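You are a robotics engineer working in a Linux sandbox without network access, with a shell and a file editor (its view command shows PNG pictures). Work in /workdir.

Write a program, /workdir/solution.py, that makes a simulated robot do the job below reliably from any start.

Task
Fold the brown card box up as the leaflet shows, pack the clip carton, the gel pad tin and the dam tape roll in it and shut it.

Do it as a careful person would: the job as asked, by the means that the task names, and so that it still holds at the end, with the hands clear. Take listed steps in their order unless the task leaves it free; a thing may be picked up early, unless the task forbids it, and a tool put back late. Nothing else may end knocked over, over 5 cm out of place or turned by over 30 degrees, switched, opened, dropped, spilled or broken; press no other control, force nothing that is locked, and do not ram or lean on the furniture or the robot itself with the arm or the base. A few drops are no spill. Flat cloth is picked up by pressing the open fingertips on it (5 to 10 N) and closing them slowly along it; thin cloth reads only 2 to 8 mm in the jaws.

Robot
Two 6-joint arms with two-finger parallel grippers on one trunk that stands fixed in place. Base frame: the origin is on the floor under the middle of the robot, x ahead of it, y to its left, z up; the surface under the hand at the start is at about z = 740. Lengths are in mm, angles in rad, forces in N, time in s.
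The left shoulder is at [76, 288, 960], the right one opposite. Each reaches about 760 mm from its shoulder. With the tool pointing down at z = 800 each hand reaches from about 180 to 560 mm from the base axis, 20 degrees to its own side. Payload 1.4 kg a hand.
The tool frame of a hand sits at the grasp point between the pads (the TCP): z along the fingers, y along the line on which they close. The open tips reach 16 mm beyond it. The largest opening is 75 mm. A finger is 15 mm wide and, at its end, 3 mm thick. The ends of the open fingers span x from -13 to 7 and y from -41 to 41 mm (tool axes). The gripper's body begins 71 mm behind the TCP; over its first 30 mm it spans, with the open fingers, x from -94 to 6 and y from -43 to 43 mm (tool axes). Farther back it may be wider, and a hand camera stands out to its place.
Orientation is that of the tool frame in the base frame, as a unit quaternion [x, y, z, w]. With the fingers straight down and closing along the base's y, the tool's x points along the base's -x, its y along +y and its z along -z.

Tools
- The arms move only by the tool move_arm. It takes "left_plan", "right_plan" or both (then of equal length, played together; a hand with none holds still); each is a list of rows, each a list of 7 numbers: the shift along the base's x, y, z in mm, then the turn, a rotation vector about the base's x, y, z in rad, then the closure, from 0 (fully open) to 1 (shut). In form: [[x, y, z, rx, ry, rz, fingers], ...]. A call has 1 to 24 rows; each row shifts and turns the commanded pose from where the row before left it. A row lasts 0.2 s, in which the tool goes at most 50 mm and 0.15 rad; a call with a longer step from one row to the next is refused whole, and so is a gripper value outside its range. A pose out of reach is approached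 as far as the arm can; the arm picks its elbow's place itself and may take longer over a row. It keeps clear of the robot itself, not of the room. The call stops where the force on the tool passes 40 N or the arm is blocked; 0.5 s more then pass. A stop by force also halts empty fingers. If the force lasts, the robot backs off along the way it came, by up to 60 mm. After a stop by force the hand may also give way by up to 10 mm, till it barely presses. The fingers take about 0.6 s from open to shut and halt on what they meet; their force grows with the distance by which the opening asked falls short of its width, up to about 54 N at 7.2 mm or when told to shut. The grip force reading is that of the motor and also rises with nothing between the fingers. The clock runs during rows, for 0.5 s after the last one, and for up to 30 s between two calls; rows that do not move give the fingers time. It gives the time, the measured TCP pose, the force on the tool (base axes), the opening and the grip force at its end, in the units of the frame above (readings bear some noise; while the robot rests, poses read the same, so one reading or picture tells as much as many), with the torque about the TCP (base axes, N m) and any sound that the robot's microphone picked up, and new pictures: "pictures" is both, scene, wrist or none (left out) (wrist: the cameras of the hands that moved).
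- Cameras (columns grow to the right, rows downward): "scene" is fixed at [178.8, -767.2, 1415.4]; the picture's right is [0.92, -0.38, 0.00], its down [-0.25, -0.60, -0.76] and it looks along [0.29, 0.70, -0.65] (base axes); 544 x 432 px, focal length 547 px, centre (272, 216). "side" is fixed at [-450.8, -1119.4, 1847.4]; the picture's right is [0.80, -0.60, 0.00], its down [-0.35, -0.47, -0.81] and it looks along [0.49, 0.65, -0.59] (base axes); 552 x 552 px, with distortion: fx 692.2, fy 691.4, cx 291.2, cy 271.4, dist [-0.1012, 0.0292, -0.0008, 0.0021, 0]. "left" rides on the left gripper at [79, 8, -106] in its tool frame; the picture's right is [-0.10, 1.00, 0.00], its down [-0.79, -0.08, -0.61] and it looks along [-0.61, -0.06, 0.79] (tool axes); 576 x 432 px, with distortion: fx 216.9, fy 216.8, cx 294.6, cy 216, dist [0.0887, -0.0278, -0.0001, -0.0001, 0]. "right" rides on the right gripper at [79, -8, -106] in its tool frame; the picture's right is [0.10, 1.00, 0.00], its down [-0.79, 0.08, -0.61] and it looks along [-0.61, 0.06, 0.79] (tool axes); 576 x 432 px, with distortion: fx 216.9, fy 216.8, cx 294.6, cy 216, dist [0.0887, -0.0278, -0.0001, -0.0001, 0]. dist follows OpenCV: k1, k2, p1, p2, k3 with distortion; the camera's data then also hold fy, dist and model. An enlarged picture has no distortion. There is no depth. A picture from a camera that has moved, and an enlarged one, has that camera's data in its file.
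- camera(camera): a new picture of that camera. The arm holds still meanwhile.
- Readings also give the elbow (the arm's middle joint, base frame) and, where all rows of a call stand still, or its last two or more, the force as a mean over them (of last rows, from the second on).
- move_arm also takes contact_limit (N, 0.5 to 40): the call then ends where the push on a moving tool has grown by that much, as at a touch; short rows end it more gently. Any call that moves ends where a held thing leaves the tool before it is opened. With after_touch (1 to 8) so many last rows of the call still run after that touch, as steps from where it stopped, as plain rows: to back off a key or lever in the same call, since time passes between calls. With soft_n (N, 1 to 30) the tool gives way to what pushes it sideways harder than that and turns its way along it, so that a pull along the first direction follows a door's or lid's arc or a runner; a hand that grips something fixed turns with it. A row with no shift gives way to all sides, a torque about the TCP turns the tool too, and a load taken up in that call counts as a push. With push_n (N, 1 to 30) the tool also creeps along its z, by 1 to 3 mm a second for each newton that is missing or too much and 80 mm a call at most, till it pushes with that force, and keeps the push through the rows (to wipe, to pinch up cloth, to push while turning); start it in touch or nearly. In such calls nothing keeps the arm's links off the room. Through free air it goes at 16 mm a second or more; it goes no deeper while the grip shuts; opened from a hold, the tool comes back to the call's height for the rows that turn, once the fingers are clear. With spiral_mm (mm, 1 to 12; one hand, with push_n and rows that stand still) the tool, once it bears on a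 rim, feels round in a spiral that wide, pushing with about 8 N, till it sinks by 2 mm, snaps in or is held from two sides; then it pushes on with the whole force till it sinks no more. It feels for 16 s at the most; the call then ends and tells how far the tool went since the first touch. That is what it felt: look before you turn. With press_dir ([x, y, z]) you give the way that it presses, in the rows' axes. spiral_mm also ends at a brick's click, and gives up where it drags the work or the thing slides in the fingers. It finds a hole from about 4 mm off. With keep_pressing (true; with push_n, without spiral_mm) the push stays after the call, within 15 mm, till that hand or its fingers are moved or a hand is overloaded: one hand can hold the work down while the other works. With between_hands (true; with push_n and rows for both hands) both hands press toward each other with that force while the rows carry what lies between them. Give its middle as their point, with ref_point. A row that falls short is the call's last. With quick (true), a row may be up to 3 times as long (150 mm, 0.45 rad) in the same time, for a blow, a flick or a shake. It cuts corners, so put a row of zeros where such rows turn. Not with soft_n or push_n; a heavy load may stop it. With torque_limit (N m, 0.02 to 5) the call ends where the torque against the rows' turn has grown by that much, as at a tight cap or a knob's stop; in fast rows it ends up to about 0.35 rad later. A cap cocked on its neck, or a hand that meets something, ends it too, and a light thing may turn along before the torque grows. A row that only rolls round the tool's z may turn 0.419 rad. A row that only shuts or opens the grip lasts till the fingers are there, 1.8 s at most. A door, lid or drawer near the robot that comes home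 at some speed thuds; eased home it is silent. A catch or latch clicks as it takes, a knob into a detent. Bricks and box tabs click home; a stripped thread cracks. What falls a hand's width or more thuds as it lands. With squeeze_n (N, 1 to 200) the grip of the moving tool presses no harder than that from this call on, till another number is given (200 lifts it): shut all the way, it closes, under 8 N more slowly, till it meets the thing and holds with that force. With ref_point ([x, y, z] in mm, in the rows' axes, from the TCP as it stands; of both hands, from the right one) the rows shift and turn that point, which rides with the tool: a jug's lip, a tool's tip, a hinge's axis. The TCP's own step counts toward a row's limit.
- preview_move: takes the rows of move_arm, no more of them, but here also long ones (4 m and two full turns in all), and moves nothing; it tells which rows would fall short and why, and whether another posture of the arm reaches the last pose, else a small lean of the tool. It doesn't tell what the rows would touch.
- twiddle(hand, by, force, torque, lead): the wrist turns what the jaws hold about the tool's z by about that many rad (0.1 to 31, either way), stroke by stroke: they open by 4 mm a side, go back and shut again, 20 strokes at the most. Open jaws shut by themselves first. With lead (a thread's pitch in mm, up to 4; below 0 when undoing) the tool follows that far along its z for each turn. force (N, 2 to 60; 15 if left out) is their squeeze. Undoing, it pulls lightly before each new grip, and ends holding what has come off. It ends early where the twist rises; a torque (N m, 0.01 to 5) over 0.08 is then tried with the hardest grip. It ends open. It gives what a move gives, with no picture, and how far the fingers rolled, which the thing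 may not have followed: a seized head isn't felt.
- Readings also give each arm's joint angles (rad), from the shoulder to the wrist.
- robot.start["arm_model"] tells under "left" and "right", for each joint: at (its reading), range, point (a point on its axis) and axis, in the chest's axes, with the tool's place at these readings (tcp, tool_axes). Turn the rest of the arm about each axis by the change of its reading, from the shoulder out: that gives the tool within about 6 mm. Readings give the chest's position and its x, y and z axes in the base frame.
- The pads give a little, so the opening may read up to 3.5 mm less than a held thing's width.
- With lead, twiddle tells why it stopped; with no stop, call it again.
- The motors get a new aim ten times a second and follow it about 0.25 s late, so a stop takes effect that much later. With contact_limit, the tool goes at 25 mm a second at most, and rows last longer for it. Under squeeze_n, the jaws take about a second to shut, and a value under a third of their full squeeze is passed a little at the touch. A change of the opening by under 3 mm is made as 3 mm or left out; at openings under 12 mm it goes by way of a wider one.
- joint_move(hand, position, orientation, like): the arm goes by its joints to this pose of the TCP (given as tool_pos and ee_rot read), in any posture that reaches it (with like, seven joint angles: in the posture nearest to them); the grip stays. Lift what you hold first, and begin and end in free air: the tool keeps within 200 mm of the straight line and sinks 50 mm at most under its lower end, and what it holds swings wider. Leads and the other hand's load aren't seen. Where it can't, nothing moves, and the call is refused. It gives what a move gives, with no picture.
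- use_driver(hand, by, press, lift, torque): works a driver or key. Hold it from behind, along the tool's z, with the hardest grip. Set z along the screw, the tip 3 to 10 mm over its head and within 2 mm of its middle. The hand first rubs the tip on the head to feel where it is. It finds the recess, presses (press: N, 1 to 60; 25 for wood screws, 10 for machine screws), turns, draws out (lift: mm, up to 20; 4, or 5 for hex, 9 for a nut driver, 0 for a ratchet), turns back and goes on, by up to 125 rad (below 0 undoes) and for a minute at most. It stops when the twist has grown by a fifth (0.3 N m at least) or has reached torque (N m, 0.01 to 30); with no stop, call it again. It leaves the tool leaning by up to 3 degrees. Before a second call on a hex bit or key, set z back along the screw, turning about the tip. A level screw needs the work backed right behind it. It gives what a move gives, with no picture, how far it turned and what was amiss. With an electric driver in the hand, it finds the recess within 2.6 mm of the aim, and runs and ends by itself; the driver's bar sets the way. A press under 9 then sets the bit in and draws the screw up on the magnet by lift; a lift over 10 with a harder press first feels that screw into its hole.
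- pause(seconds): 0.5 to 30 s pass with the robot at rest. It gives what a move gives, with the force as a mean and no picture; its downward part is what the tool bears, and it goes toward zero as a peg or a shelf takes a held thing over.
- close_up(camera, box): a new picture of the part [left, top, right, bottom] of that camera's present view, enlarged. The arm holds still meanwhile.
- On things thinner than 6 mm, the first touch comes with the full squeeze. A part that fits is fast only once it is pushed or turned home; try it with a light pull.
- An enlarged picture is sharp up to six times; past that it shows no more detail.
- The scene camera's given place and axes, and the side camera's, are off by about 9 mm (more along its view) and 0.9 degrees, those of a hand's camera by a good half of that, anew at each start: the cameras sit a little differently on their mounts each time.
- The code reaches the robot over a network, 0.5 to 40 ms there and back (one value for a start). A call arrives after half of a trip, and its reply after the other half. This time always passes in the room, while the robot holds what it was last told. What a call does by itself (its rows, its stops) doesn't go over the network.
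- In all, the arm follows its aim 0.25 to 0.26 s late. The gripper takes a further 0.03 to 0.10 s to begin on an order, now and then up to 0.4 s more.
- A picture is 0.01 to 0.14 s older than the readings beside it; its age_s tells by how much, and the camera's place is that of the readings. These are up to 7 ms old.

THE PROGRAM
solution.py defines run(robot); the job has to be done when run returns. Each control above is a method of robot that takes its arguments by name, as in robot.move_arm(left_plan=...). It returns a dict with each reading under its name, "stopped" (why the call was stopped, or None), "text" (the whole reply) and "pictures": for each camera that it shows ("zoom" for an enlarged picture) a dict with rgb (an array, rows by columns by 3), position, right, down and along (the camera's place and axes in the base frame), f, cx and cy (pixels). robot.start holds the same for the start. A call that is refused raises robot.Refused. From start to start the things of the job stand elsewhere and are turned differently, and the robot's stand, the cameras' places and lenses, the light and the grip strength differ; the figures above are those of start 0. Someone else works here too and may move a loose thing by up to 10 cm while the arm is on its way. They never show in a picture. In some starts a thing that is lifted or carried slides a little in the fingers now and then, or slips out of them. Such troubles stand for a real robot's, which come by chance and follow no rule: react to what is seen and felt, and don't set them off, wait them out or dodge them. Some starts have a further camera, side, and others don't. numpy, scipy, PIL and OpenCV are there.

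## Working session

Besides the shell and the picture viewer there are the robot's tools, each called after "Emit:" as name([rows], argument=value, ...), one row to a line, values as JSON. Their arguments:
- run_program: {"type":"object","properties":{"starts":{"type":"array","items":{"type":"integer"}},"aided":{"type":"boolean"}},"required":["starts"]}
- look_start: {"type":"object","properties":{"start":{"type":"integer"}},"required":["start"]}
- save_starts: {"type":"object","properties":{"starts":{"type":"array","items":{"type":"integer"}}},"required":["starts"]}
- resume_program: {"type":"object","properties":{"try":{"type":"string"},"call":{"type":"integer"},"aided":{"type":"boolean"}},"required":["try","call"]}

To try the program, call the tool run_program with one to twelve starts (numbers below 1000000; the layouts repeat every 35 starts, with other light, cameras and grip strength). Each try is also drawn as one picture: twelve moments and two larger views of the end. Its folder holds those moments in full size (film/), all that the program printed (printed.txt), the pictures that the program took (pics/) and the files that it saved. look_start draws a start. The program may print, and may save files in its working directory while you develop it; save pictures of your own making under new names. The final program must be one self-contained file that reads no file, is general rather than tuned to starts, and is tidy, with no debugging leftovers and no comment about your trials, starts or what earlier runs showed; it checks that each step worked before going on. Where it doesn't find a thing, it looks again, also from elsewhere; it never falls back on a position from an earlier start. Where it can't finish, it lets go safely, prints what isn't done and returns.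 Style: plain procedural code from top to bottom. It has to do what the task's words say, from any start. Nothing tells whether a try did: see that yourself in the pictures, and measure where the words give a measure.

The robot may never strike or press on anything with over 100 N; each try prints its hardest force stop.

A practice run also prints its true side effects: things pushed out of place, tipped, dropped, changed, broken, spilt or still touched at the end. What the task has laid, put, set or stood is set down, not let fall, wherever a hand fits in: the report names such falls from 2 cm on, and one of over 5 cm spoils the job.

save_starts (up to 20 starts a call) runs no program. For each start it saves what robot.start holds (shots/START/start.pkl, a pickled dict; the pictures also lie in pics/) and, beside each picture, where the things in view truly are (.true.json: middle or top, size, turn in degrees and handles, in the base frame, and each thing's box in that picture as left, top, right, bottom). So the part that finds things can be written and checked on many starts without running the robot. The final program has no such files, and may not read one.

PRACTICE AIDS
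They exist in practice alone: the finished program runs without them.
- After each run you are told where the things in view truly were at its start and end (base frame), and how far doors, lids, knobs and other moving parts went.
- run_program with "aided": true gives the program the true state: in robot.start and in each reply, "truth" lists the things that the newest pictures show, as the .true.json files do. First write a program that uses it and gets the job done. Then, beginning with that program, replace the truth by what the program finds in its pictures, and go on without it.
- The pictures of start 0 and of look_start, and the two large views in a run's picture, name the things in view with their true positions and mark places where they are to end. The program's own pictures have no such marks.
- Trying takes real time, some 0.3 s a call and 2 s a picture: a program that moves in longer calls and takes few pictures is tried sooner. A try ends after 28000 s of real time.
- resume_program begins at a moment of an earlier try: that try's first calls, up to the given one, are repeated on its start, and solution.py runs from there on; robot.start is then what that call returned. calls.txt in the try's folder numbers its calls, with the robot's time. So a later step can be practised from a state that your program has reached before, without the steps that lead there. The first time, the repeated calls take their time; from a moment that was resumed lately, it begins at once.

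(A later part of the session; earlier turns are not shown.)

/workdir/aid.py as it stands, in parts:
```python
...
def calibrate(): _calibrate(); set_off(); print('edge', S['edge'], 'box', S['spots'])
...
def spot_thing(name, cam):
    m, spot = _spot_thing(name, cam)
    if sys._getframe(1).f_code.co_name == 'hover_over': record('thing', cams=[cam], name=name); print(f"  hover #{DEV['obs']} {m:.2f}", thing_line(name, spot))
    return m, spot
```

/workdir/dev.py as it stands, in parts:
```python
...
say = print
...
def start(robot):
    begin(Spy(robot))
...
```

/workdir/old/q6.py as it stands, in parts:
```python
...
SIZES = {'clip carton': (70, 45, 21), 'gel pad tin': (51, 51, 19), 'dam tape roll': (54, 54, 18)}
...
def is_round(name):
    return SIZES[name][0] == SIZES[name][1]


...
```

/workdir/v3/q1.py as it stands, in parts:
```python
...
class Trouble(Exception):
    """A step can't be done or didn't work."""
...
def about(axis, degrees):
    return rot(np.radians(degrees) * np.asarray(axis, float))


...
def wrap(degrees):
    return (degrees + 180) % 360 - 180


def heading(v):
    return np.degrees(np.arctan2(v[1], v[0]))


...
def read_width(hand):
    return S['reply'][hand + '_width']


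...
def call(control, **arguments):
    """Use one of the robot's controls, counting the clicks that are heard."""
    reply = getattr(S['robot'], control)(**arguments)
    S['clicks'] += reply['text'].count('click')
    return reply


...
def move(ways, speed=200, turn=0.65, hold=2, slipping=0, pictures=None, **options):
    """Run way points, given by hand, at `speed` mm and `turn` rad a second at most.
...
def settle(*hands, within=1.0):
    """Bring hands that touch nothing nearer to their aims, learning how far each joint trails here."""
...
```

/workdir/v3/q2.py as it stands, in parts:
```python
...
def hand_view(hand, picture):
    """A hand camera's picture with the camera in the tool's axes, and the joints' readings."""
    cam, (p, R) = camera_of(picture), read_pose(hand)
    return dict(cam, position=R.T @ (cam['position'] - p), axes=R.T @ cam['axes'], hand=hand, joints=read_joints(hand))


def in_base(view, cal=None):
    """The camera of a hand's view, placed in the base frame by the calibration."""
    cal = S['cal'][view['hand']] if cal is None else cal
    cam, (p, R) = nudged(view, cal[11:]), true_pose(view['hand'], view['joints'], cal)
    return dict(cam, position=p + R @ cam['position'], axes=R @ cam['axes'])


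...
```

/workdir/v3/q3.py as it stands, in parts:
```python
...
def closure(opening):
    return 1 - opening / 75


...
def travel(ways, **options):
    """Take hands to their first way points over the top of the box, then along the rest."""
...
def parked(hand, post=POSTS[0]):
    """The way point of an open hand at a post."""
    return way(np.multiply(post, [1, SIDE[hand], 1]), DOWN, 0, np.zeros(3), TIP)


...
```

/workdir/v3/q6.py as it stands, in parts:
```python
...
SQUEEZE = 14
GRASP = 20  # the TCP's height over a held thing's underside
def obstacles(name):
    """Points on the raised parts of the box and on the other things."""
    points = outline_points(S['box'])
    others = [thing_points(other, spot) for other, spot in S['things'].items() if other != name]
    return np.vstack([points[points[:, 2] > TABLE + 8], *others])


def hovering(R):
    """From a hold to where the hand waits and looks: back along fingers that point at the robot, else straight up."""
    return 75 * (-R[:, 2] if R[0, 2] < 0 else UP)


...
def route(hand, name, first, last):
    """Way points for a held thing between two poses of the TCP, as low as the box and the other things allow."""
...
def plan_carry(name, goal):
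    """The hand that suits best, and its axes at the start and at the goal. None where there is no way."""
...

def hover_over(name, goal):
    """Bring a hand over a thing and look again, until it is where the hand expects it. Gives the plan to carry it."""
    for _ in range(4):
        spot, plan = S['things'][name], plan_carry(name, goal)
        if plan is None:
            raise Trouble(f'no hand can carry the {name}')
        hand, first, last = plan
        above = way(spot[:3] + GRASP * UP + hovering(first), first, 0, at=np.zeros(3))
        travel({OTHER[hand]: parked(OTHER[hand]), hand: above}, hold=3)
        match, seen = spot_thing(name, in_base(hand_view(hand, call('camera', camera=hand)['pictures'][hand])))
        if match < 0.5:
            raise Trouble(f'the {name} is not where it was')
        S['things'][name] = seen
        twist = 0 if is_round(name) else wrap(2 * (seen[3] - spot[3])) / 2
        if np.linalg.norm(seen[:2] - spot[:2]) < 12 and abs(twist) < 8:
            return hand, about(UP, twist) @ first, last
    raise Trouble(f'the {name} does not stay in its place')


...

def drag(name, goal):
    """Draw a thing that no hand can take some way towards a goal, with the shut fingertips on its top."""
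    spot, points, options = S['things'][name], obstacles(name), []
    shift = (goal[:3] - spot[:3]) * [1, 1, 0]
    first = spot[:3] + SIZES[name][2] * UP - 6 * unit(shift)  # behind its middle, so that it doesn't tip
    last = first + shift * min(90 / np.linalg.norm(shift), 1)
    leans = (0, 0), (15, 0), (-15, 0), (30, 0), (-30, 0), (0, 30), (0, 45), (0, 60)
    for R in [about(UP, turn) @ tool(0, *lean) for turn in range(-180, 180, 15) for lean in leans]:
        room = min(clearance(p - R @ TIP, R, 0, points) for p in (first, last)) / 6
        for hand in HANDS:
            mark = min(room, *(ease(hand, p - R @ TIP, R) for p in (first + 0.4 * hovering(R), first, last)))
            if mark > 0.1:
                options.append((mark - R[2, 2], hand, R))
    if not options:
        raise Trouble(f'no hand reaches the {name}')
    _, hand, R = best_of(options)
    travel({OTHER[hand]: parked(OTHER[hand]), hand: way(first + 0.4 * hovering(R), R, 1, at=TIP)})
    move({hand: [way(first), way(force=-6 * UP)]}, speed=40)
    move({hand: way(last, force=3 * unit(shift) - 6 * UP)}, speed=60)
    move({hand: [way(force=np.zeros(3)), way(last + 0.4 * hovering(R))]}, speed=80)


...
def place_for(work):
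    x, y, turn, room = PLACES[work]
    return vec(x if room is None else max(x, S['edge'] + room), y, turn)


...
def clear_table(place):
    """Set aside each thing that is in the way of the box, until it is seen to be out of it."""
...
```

```bash
cd /workdir; cp final_v3.py solution.py; sed -n 1,60p q2.py; cat b.sh; cat dev.py | head -120; cat x.py
```

```text
# ---------------------------------------------------------------- the model of the box

def mirrored(outline):
    return [(-x, y) for x, y in outline[::-1]]


def whole(half):
    return half + mirrored(half)


def blank_panels():
    """Each panel's parent, a point and the axis of its crease, and its outline when flat (x right, y to the lid)."""
    panels = {
        'base': (None, None, None, whole([(86.5, -69), (86.5, 69)])),
        'front wall': ('base', (0, -69), (-1, 0), whole([(88, -118), (88, -69)])),
        'wall top': ('front wall', (0, -118), (-1, 0), whole([(84.3, -125), (84.3, -118)])),
        'inner wall': ('wall top', (0, -125), (-1, 0),
                       whole([(31, -172.2), (31, -175.2), (65, -175.2), (65, -172.2), (81, -172.2), (81, -125)])),
        'back wall': ('base', (0, 69), (1, 0), whole([(86.7, 69), (86.7, 118.3)])),
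        'lid': ('back wall', (0, 118.3), (1, 0), whole([(82, 118.3), (82, 246.2)])),
        'lid flap': ('lid', (0, 246.2), (1, 0), whole([(77, 246.2), (65.5, 288)]))}
    side = [(86.5, -66.8), (136, -66.8), (136, 66.8), (86.5, 66.8)]
    front_ear = [(90, -65.6), (90, -125.5), (124.5, -125.5), (134, -105.5), (134, -65.6)]
    back_ear = [(90, 65.7), (134, 65.7), (134, 102.5), (124.5, 123), (90, 123)]
    wing = [(82, 125.5), (89, 127), (99, 133), (108, 144), (117, 159), (123.5, 170.5), (123.5, 225), (82, 240.9)]
    for s, name, laid in ((1, 'right', list), (-1, 'left', mirrored)):
        panels[name + ' side'] = ('base', (86.5 * s, 0), (0, -s), laid(side))
        panels[name + ' front ear'] = (name + ' side', (0, -65.6), (-1, 0), laid(front_ear))
        panels[name + ' back ear'] = (name + ' side', (0, 65.7), (1, 0), laid(back_ear))
        panels[name + ' lid wing'] = ('lid', (82 * s, 0), (0, -s), laid(wing))
    return panels


def encloses(outline, x, y):
    outline = np.asarray(outline, float)
    inside = np.zeros(np.shape(x), bool)
    for (x0, y0), (x1, y1) in zip(outline, np.roll(outline, -1, 0)):
        if y0 != y1:
            inside ^= ((y0 > y) != (y1 > y)) & (x < x0 + (y - y0) * (x1 - x0) / (y1 - y0))
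    return inside


def edge_points():
    """Points along the panels' edges, then the slots': panel, place, outward direction, and whether on a crease."""
    slot = [(29.3, -65.2), (29.3, -60.3), (66, -60.3), (66, -65.2)]
    rows = []
    for i, outline in [*enumerate(p[3] for p in PANELS.values()), (0, slot), (0, mirrored(slot))]:
        outline = np.array(outline, float)
        for a, b in zip(outline, np.roll(outline, -1, 0)):
            count, along = int(np.linalg.norm(b - a) / 4), unit(b - a)
            rows += [[i, *(a + (b - a) * (k + 0.5) / count), along[1], -along[0]] for k in range(count)]
    rows = np.array(rows)
    beyond = (rows[:, 1:3] + 0.4 * rows[:, 3:5]).T
    crease = np.any([encloses(p[3], *beyond) & (rows[:, 0] != i) for i, p in enumerate(PANELS.values())], 0)
    return rows[:, 0].astype(int), rows[:, 1:3], rows[:, 3:5], crease


def label_map():
    """The panel at each millimetre of the flat blank, or -1."""
#!/bin/bash
cd /workdir; ./mk.sh q1.py q2.py q3.py q4.py q7.py q8.py q5.py q6.py dev.py aid.py x.py; python -m pyflakes solution.py 2>/dev/null | grep -v redefinition; python -c "import solution"

# ================= development aids
import pickle, os, time, sys
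np.set_printoptions(precision=1, suppress=True, linewidth=200)
DEV = dict(calls=0, truth={}, log=[], obs=0, verbose=False)
LOG = open('log.txt', 'a') if 'runs' in os.getcwd() else sys.stdout
say = print
def print(*a, **k): say(*a, **k, file=LOG, flush=True)
class Spy:
    def __init__(s, robot): s.r = robot; s.start = robot.start; s.Refused = robot.Refused; note(robot.start)
    def __getattr__(s, name):
        def call(**kw):
            r = getattr(s.r, name)(**kw); DEV['calls'] += 1; note(r)
            if r.get('stopped') or 'short by' in r['text']: print('   STOP', DEV['calls'], where(), r['stopped'], [l[:200] for l in r['text'].split('\n') if 'short by' in l])
            for l in r['text'].split('\n'):
                if 'heard' in l or 'click' in l: print('   SOUND', DEV['calls'], where(), l[:120])
            return r
        return call
def where():
    f = sys._getframe(1)
    while f and f.f_code.co_name in ('call', 'act', 'move', 'travel', 'where', 'settle', 'mv', 'look'): f = f.f_back
    return f'{f.f_code.co_name}:{f.f_lineno}'
def note(r):
    for t in r.get('truth', []) or []: DEV['truth'][t['name'].replace('brown card box', '').strip() or 'base'] = dict(t, call=DEV['calls'])
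def save(name):
    pickle.dump(({k: v for k, v in S.items() if k != 'robot'}, DEV), open(f'ck_{name}.pkl', 'wb')); print('CHECKPOINT', name, 'call', DEV['calls'], 't', S['reply']['clock'], 'real', round(time.time() - T0))
def load(robot, path):
    s, d = pickle.load(open(path, 'rb')); S.clear(); S.update(s); DEV.update(d); S['robot'] = Spy(robot)
T0 = time.time()
short = lambda n: ''.join(w[0] for w in n.split()) if n != 'lid' else n
def truth(tag='', cam='scene'):
    if cam: S['robot'].camera(camera=cam)
    T = DEV['truth']; seen = DEV.setdefault('seen', {}); b = T['base']
    print('  T', DEV['calls'], tag, b['centre'], b['yaw'], b['tilt'], ' '.join(f"{short(k)}={t['now']}" for k, t in sorted(T.items()) if 'now' in t and abs(t['now'] - seen.get(k, 0)) > 1))
    seen.update({k: t['now'] for k, t in T.items() if 'now' in t and abs(t['now'] - seen.get(k, 0)) > 1})
def true_box():
    T = DEV['truth']; tilted = T['base']['tilt'] > 4; P, Q = ([], []) if tilted else ([(0, 0)], [T['base']['centre'][:2]])
    for n in ('back wall',) if tilted else ('left side', 'right side', 'front wall', 'back wall'):
        if n in T and (tilted or T[n]['call'] == T['base']['call']): P.append(PANELS[n][1]); Q.append(T[n]['pivot'][:2])
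    P = np.array(P, float); Q = np.array(Q, float)
    x = least_squares(lambda v: np.r_[((P @ about(UP, v[2])[:2, :2].T) + v[:2] - Q).ravel(), v[2] - T['base']['yaw']], [*Q[0], T['base']['yaw']]).x
    b = flat_box(*x)
    for n, i in INDEX.items():
        if n in T and 'now' in T[n]: b['angles'][i] = T[n]['now']
    if tilted: b['angles'][0] = T['base']['tilt']
    return b
def true_thing(n):
    t = DEV['truth'][n]; return vec(*t['centre'][:2], t['centre'][2] - SIZES[n][2] / 2, t.get('yaw', 0))
def record(kind, **data):
    DEV['obs'] += 1
    pickle.dump(dict(data, kind=kind, true=true_box() if has_truth() else None, off=DEV.get('off'), things={n: true_thing(n) for n in SIZES if n in DEV['truth']}, step=DEV.get('step'), truth=DEV['truth'],
                     S={k: v for k, v in S.items() if k in ('box', 'things', 'cal', 'scene', 'edge', 'busy', 'locked')}, joints={h: read_joints(h) for h in HANDS}), open(f"obs_{DEV['obs']:03d}.pkl", 'wb'))
def zoom(P, rad, name='scene'):
    return enlarged(camera_of(S['lens']['scene']), np.asarray(P) + rad * np.vstack([np.eye(3), -np.eye(3)]))
def W(*v): b = S['box']; return b['p'] + b['R'] @ (vec(*v) - [0, 0, 1.5])
def hgap(): return round(float(gap_between(*[balls(*true_pose(h)) for h in HANDS])))
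_move = move
def move(ways, **kw):
    if DEV['verbose'] and 'pictures' not in kw and sys._getframe(1).f_code.co_name in DEV['verbose']:
        _move(ways, pictures=DEV.get('pics', 'wrist'), **kw); r = S['reply']; A = S.get('axes', np.eye(3))
        T = DEV['truth']; i = lambda v: ' '.join(f'{x:.0f}' for x in v)
        print('  ', where().split(':')[1], *[f"{h[0]} {i(local_place(h))} e {i((place_of(h, S['arm'][h]['at']) - S['arm'][h]['p'] - S['arm'][h]['R'] @ S['arm'][h]['at']) @ A)} w{r[h + '_width']:.1f}" for h in ways], 'F', i(S['arm'][list(ways)[0]]['force'] @ A), end=''); brief()
    else: _move(ways, **kw)
    if kw.get('squeeze_n') == SQUEEZE: print('   grasp', [(S['reply'][h + '_width'], S['reply'][h + '_grasp_force']) for h in ways])
_safely = safely
def safely(step, *a):
    if step not in (observe, travel): DEV['step'] = f"{step.__name__} {a[0]}"; save_quiet()
    return _safely(step, *a)
def save_quiet():
    pickle.dump(({k: v for k, v in S.items() if k != 'robot'}, DEV), open(f"ck_{DEV['calls']}.pkl", 'wb')); print('>', DEV['calls'], DEV['step'], 't', round(S['reply']['clock']))
STAGES = ['start', 'sides', 'ears', 'front', 'back', 'pack', 'shut']
def stages(first='start', last='shut'):
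    for i in range(STAGES.index(first), STAGES.index(last) + 1):
        JOB[i][1](); save(STAGES[i])
def start(robot):
    begin(Spy(robot))
def autoload(robot, *paths):
    paths = [f'/workdir/runs/{p.split()[0]}/ck_{p.split()[1]}.pkl' for p in paths]
    gap = lambda r: abs(r['clock'] - robot.start['clock']) + np.abs(np.subtract(r['left_tool_pos'], robot.start['left_tool_pos'])).sum()
    best = min((gap(pickle.load(open(p, 'rb'))[0]['reply']), p) for p in paths); load(robot, best[1]); print('loaded', best)
_run = run
def full(robot):
    try: _run(Spy(robot))
    finally: say([l.strip()[:150] for l in open('log.txt') if l.startswith(('Giving', 'The '))], 'drawn back', sum(l.startswith('Drawing') for l in open('log.txt')))

def brief():
    T = DEV['truth']; seen = DEV.setdefault('seen', {}); b = T['base']; pose = [round(v) for v in (*b['centre'], b['yaw'], b['tilt'])]
    moved = np.abs(np.subtract(pose, DEV.get('pose', 0))).max() > 1
    if moved: DEV['pose'] = pose
    print(' |', *pose * int(moved), ' '.join(f"{short(k)}={t['now']:.0f}" for k, t in sorted(T.items()) if 'now' in t and abs(t['now'] - seen.get(k, 0)) > 1.5))
    seen.update({k: t['now'] for k, t in T.items() if 'now' in t and abs(t['now'] - seen.get(k, 0)) > 1.5})
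_hold_down = hold_down
def hold_down(hand, *a): _hold_down(hand, *a); r = S['reply']; print('   hold', hand, r[hand + '_ft_force'], round(local_place(hand)[2], 1))
def run(robot): full(robot)
```

```bash
cd /workdir; cat aid.py | head -70; python - <<'E'
s=open('q6.py').read()
a=s.index('def hover_over'); b=s.index('def drag')
new='''def look_down(hand, name):
    """Look at a thing from the hand over it. Gives by how many mm and degrees it lies off its last known spot."""
    spot = S['things'][name]
    match, seen = spot_thing(name, in_base(hand_view(hand, call('camera', camera=hand)['pictures'][hand])))
    if match < 0.5:
        raise Trouble(f'the {name} is not where it was')
    S['things'][name] = seen
    return np.linalg.norm(seen[:2] - spot[:2]), 0 if is_round(name) else wrap(2 * (seen[3] - spot[3])) / 2


def hover_over(name, goal):
    """Bring an open hand just over a thing, following it by eye as the hand comes down. Gives the plan to carry it."""
    def over(part, opening):
        return way(S['things'][name][:3] + GRASP * UP + part * hovering(first), first, closure(opening), at=np.zeros(3))

    for _ in range(5):
        plan = plan_carry(name, goal)
        if plan is None:
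            raise Trouble(f'no hand can carry the {name}')
        hand, first, last = plan
        travel({OTHER[hand]: parked(OTHER[hand]), hand: over(1, 75)}, hold=3)
        off, twist = look_down(hand, name)
        if off < 12 and abs(twist) < 8:
            first = about(UP, twist) @ first
            move({hand: over(0.4, SIZES[name][1] + 18)})
            settle(hand, within=1.5)
            off, twist = look_down(hand, name)
            if off < 6 and abs(twist) < 8:
                return hand, first, last
    raise Trouble(f'the {name} does not stay in its place')


def lay_flat(hand, name):
    """Tip over a thing that stands on its edge between the fingers, to the side where it has more room."""
    def room(end):
        return min(np.linalg.norm(obstacles(name)[:, :2] - end[:2], axis=1).min(), end[0] - S['edge'])

    p, across = S['arm'][hand]['p'] + 34 * UP, S['arm'][hand]['R'][:, 1] * [1, 1, 0]
    push = [way(p), way(max(p + 48 * across, p - 48 * across, key=room))]
    move({hand: [way(grip=closure(60), seconds=0.8), way(seconds=0.4), *push]}, speed=50, squeeze_n=200)


def carry(name, goal):
    """Pick a thing up and set it down at a spot. Where the way is cut short, the thing is taken back."""
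    _, width, height = SIZES[name]
    hand, first, last = hover_over(name, goal)
    p, end = S['things'][name][:3] + GRASP * UP, goal[:3] + GRASP * UP
    move({hand: way(p)}, speed=60)
    move({hand: way(grip=1)}, hold=6, squeeze_n=SQUEEZE)
    if abs(read_width(hand) - height) < 5:
        lay_flat(hand, name)
        raise Trouble(f'the {name} stood on its edge')
    if not width - 8 < read_width(hand) < width + 3:
        raise Trouble(f'the hand missed the {name}')
    path = route(hand, name, (p, first), (end, last))
    if path is None:
        raise Trouble(f'there is no way for the {name}')
    try:
        move({hand: path + [way(end + 28 * UP, last)]}, speed=120)
        settle(hand)
    except Trouble:
        if read_width(hand) > width - 8:
            travel({hand: way(p, first, at=np.zeros(3))}, speed=100)
        raise
    move({hand: [way(end), way(force=-1.5 * UP)]}, speed=40)
    S['things'][name] = vec(*goal[:3], heading(last[:, 1]) - 90)
    release = [way(force=np.zeros(3)), way(grip=closure(width + 6), seconds=0.8), way(seconds=0.6)]
    move({hand: release + [way(end + 70 * UP)]}, speed=80, squeeze_n=200)


'''
open('q6.py','w').write(s[:a]+new+s[b:])
E
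```

```text
# ---- compare vision with the truth
def has_truth(): return 'base' in DEV['truth']
def set_off():
    if has_truth(): DEV['off'] = S['box']['p'] - true_box()['p']; print('off', DEV['off'], round(wrap(heading(S['box']['R'][:, 0]) - heading(true_box()['R'][:, 0])), 2), end=' ')
    print('scene', S['scene'][:3], np.degrees(S['scene'][3:]), 'views', len(S['views']))
_calibrate, _recheck, _fit_box, _find_things, _spot_thing = calibrate, recheck_calibration, fit_box, find_things, spot_thing
def calibrate(): _calibrate(); set_off(); print('edge', S['edge'], 'box', S['spots'])
def recheck_calibration(): _recheck(); set_off()
def fit_box(cams, expected, step, name):
    b, share = _fit_box(cams, expected, step, name); record('box', cams=S['cams'], expected=expected, fitted=b, share=share, stepname=step.__name__, name=name)
    old = DEV.get('angles', np.zeros(15)); DEV['angles'] = b['angles']
    line = f"  seen #{DEV['obs']} {share:.2f} {b['p'][0]:.0f} {b['p'][1]:.0f} {heading(b['R'][:, 0]):.1f} " + ' '.join(f"{short(n)}={b['angles'][i]:.0f}" for n, i in INDEX.items() if abs(b['angles'][i] - old[i]) > 2)
    if has_truth():
        t = true_box(); d = b['p'] - t['p'] - DEV['off']; e = b['angles'] - t['angles']
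        line += f" | err {d[0]:.1f} {d[1]:.1f} {wrap(heading(b['R'][:, 0]) - heading(t['R'][:, 0])):.1f} " + ' '.join(f"{short(n)}:{b['angles'][i]:.0f}({t['angles'][i]:.0f})" for n, i in INDEX.items() if abs(e[i]) > 4 and (i not in (2, 3) or b['angles'][1] < 80))
    print(line); return b, share
def thing_line(n, spot):
    if not has_truth() or n not in DEV['truth']: return f'{n.split()[-1]} {spot}'
    d = spot - true_thing(n) - [*DEV['off'], 0]
    return f"{n.split()[-1]} {spot} err {d[0]:.0f} {d[1]:.0f} {0 if is_round(n) else wrap(2 * d[3]) / 2:.0f}" + (f" TILT {DEV['truth'][n]['tilt']}" if DEV['truth'][n].get('tilt', 0) > 4 else '')
def find_things(*names):
    c = DEV['calls']
    try: _find_things(*names)
    finally: record('things', cams=S['cams'])
    print(f"  found #{DEV['obs']} +{DEV['calls'] - c}", '; '.join(thing_line(n, S['things'][n]) for n in names))
def spot_thing(name, cam):
    m, spot = _spot_thing(name, cam)
    if sys._getframe(1).f_code.co_name == 'hover_over': record('thing', cams=[cam], name=name); print(f"  hover #{DEV['obs']} {m:.2f}", thing_line(name, spot))
    return m, spot
```

```bash
cd /workdir; sed -i "s/co_name == 'hover_over'/co_name == 'look_down'/" aid.py; cat > x.py <<'E'
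def run(robot):
    start(robot); calibrate(); clear_table(place_for('sides'))
    say([l.strip()[:150] for l in open('log.txt') if l.startswith(('Giving', 'The ', 'Drawing'))])
E
./b.sh
```

```text
(no output)
```

Emit:
resume_program(try="105_start216", call=46, aided=true)

```text
start 216: the program ran to its end; ended at 385 s after 82 calls; force stops 0; side effects: none; picture: runs/108_start216/film.png
truly, at the start (base frame, mm): brown card box middle [500.0, -35.0, 741.0], turned -135.0 degrees; clip carton middle [419.0, -306.0, 750.0], turned 60.0 degrees; brown card box inside top [501.0, -36.0, 743.0], turned -135.0 degrees; gel pad tin middle [429.0, -201.0, 749.0], turned -110.0 degrees; dam tape roll middle [456.0, 244.0, 749.0], turned -59.0 degrees; brown card box inner wall middle [395.0, 71.0, 741.0], turned to 0.0 degrees (shut 90.0, open 0.0); brown card box right front ear middle [354.0, -46.0, 741.0], turned to -0.0 degrees (shut 90.0, open 0.0); brown card box wall top middle [414.0, 51.0, 741.0], turned to -0.0 degrees (shut 90.0, open 0.0); brown card box front wall middle [434.0, 31.0, 741.0], turned to -0.0 degrees (shut 90.0, open 0.0); brown card box right side middle [421.0, -113.0, 741.0], turned to -0.0 degrees (shut 90.0, open 0.0); brown card box right back ear middle [487.0, -180.0, 741.0], turned to 0.0 degrees (shut 90.0, open 0.0); brown card box left front ear middle [512.0, 110.0, 741.0], turned to -0.0 degrees (shut 90.0, open 0.0); brown card box right lid wing middle [559.0, -237.0, 741.0], turned to 0.0 degrees (shut 90.0, open 0.0); brown card box left side middle [579.0, 43.0, 741.0], turned to -0.0 degrees (shut 90.0, open 0.0); brown card box back wall middle [566.0, -102.0, 741.0], turned to -0.0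 degrees (shut 90.0, open 0.0); brown card box lid middle [628.0, -165.0, 741.0], turned to -0.0 degrees (shut 90.0, open 0.0)
truly, at the end (base frame, mm): brown card box middle [500.0, -35.0, 741.0], turned -135.0 degrees; clip carton middle [403.0, -411.0, 750.0], turned 60.0 degrees; brown card box inside top [501.0, -36.0, 743.0], turned -135.0 degrees; gel pad tin middle [509.0, -409.0, 749.0], turned -24.0 degrees; dam tape roll middle [440.0, 349.0, 749.0], turned -60.0 degrees; brown card box left front ear middle [512.0, 110.0, 741.0], turned to -0.0 degrees (shut 90.0, open 0.0); brown card box inner wall middle [395.0, 71.0, 741.0], turned to 0.0 degrees (shut 90.0, open 0.0); brown card box right back ear middle [487.0, -180.0, 741.0], turned to 0.0 degrees (shut 90.0, open 0.0); brown card box wall top middle [414.0, 51.0, 741.0], turned to -0.0 degrees (shut 90.0, open 0.0); brown card box right lid wing middle [559.0, -237.0, 741.0], turned to 0.0 degrees (shut 90.0, open 0.0); brown card box front wall middle [434.0, 31.0, 741.0], turned to -0.0 degrees (shut 90.0, open 0.0); brown card box right side middle [421.0, -113.0, 741.0], turned to -0.0 degrees (shut 90.0, open 0.0); brown card box left side middle [579.0, 43.0, 741.0], turned to -0.0 degrees (shut 90.0, open 0.0); brown card box right front ear middle [354.0, -46.0, 741.0], turned to -0.0 degrees (shut 90.0, open 0.0); brown card box lid middle [628.0, -165.0, 741.0], turned to -0.0 degrees (shut 90.0, open 0.0); brown card box back wall middle [566.0, -102.0, 741.0], turned to -0.0 degrees (shut 90.0, open 0.0)
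truly, parts that move: brown card box inner wall turns from 90 (shut) to 0 (open) degrees: 0 at the start, 0 to 0 on the way, 0 at the end; brown card box right front ear turns from 90 (shut) to 0 (open) degrees: -0 at the start, -0 to -0 on the way, -0 at the end; brown card box wall top turns from 90 (shut) to 0 (open) degrees: -0 at the start, -0 to -0 on the way, -0 at the end; brown card box front wall turns from 90 (shut) to 0 (open) degrees: -0 at the start, -0 to -0 on the way, -0 at the end; brown card box right side turns from 90 (shut) to 0 (open) degrees: -0 at the start, -0 to -0 on the way, -0 at the end; brown card box right back ear turns from 90 (shut) to 0 (open) degrees: 0 at the start, 0 to 0 on the way, 0 at the end; brown card box left front ear turns from 90 (shut) to 0 (open) degrees: -0 at the start, -0 to -0 on the way, -0 at the end; brown card box right lid wing turns from 90 (shut) to 0 (open) degrees: 0 at the start, 0 to 0 on the way, 0 at the end
['Drawing back: the hand missed the gel pad tin', 'Drawing back: the gel pad tin stood on its edge']
```

```bash
cd /workdir; cut -c1-230 runs/108_start216/log.txt
```

```text
off [-0.  -1.3  0. ] -0.11 scene [ 3.8 -3.  13.3] [-1.1 -0.3  0.4] views 12
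edge 276 box [array([ 500. ,  -36.3, -135.1])]
  found #1 +0 carton [ 404.5 -413.   740.    59. ] err 2 -1 -1; tin [ 410.  -193.5  740.     0. ] err 14 12 0 TILT 83; roll [456.  243.5 740.    0. ] err 0 1 0
> 20 set_aside gel pad tin t 238
  hover #2 0.58 tin [ 404.  -196.5  740.     0. ] err 8 9 0 TILT 83
  hover #3 0.73 tin [ 404.  -196.5  740.     0. ] err 8 9 0 TILT 83
   grasp [(0.0, 0.1)]
Drawing back: the hand missed the gel pad tin
  found #4 +0 carton [ 404. -415.  740.   60.] err 1 -3 0; tin [ 450. -334.  740.    0.] err 17 0 0 TILT 82; roll [456.  243.5 740.    0. ] err 0 1 0
> 33 set_aside gel pad tin t 270
  hover #5 0.68 tin [ 432.5 -340.5  740.     0. ] err -0 -6 0 TILT 82
  hover #6 0.61 tin [ 433.5 -343.   740.     0. ] err 1 -9 0 TILT 82
  hover #7 0.63 tin [ 432.  -345.5  740.     0. ] err -1 -11 0 TILT 82
   grasp [(18.6, 15.3)]
Drawing back: the gel pad tin stood on its edge
  found #8 +0 carton [ 404.  -414.5  740.    60. ] err 1 -2 0; tin [ 469.5 -346.   740.     0. ] err 1 -1 0 TILT 180; roll [456.  243.5 740.    0. ] err 0 1 0
> 49 set_aside gel pad tin t 308
  hover #9 0.95 tin [ 471.5 -344.5  740.     0. ] err 3 1 0 TILT 180
  hover #10 0.94 tin [ 471.  -346.5  740.     0. ] err 2 -1 0 TILT 180
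   grasp [(49.6, 11.6)]
  found #11 +0 carton [ 405.  -412.5  740.    60. ] err 2 -0 0; tin [ 510. -411.  740.    0.] err 1 -1 0 TILT 180; roll [456.  243.5 740.    0. ] err 0 1 0
> 67 set_aside dam tape roll t 346
  hover #12 0.79 roll [454.5 243.  740.    0. ] err -1 0 0
  hover #13 0.76 roll [455. 242. 740.   0.] err -1 -1 0
   grasp [(50.0, 11.3)]
  found #14 +0 carton [ 405.  -412.5  740.    60. ] err 2 -0 0; tin [ 510. -411.  740.    0.] err 1 -1 0 TILT 180; roll [439.5 349.  740.    0. ] err -0 1 0
  seen #15 0.85 501 -36 -135.1  | err 0.7 0.2 -0.1 
```

```bash
cd /workdir; echo 'def run(robot): full(robot)' > x.py; ./b.sh; cat sm.py
```

```text
import sys,glob,re
for d in sorted(sum([glob.glob(f'/workdir/runs/{a}*') for a in sys.argv[1:]],[])):
    L=open(d+'/log.txt').read().split('\n'); out=[]; steps=[]; prev=None
    for i,l in enumerate(L):
        l=l.strip()
        if l.startswith('>'):
            w=l.split(); cur=' '.join(w[2:-2]); call=w[1]; steps.append(cur)
            if cur==prev and not cur.startswith('slide'): out.append(f'again {call} {cur[:40]} after: {last[:110]}')
            prev=cur
        elif l.startswith('seen'):
            last=l; m=re.search(r'err (\S+) (\S+) (\S+)(.*)',l)
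            if float(l.split()[2])<0.5 or m and (abs(float(m[1]))>3.5 or abs(float(m[2]))>3.5 or abs(float(m[3]))>1.6 or any(abs(int(a)-int(b))>9 for a,b in re.findall(r':(-?\d+)\((-?\d+)\)',m[4]))): out.append(f'{call} {cur[:24]}: {l[:150]}')
        elif l.startswith(('found','hover')):
            last=l
            if any(abs(int(a))>5 or abs(int(b))>5 or abs(int(c))>6 for a,b,c in re.findall(r'err (-?\d+) (-?\d+) (-?\d+)',l)) and l.startswith('hover') or 'TILT' in l or any(abs(int(a))>14 or abs(int(b))>14 for a,b,c in re.findall(r'err (-?\d+) (-?\d+) (-?\d+)',l)): out.append(l[:170])
        elif l.startswith('STOP'):
            if 'press_along' not in l or 'left the tool' not in l: out.append(re.sub(r'\(the readings.*|; the commanded.*','',l)[:150])
        elif l.startswith(('Drawing','Giving','The ')) and 'cut short' not in l: out.append(l[:150])
    print('==',d.split('/')[-1],len(steps),'steps; last:',prev,'|',last[:120] if steps else ''); print('\n'.join('  '+o for o in out))
```

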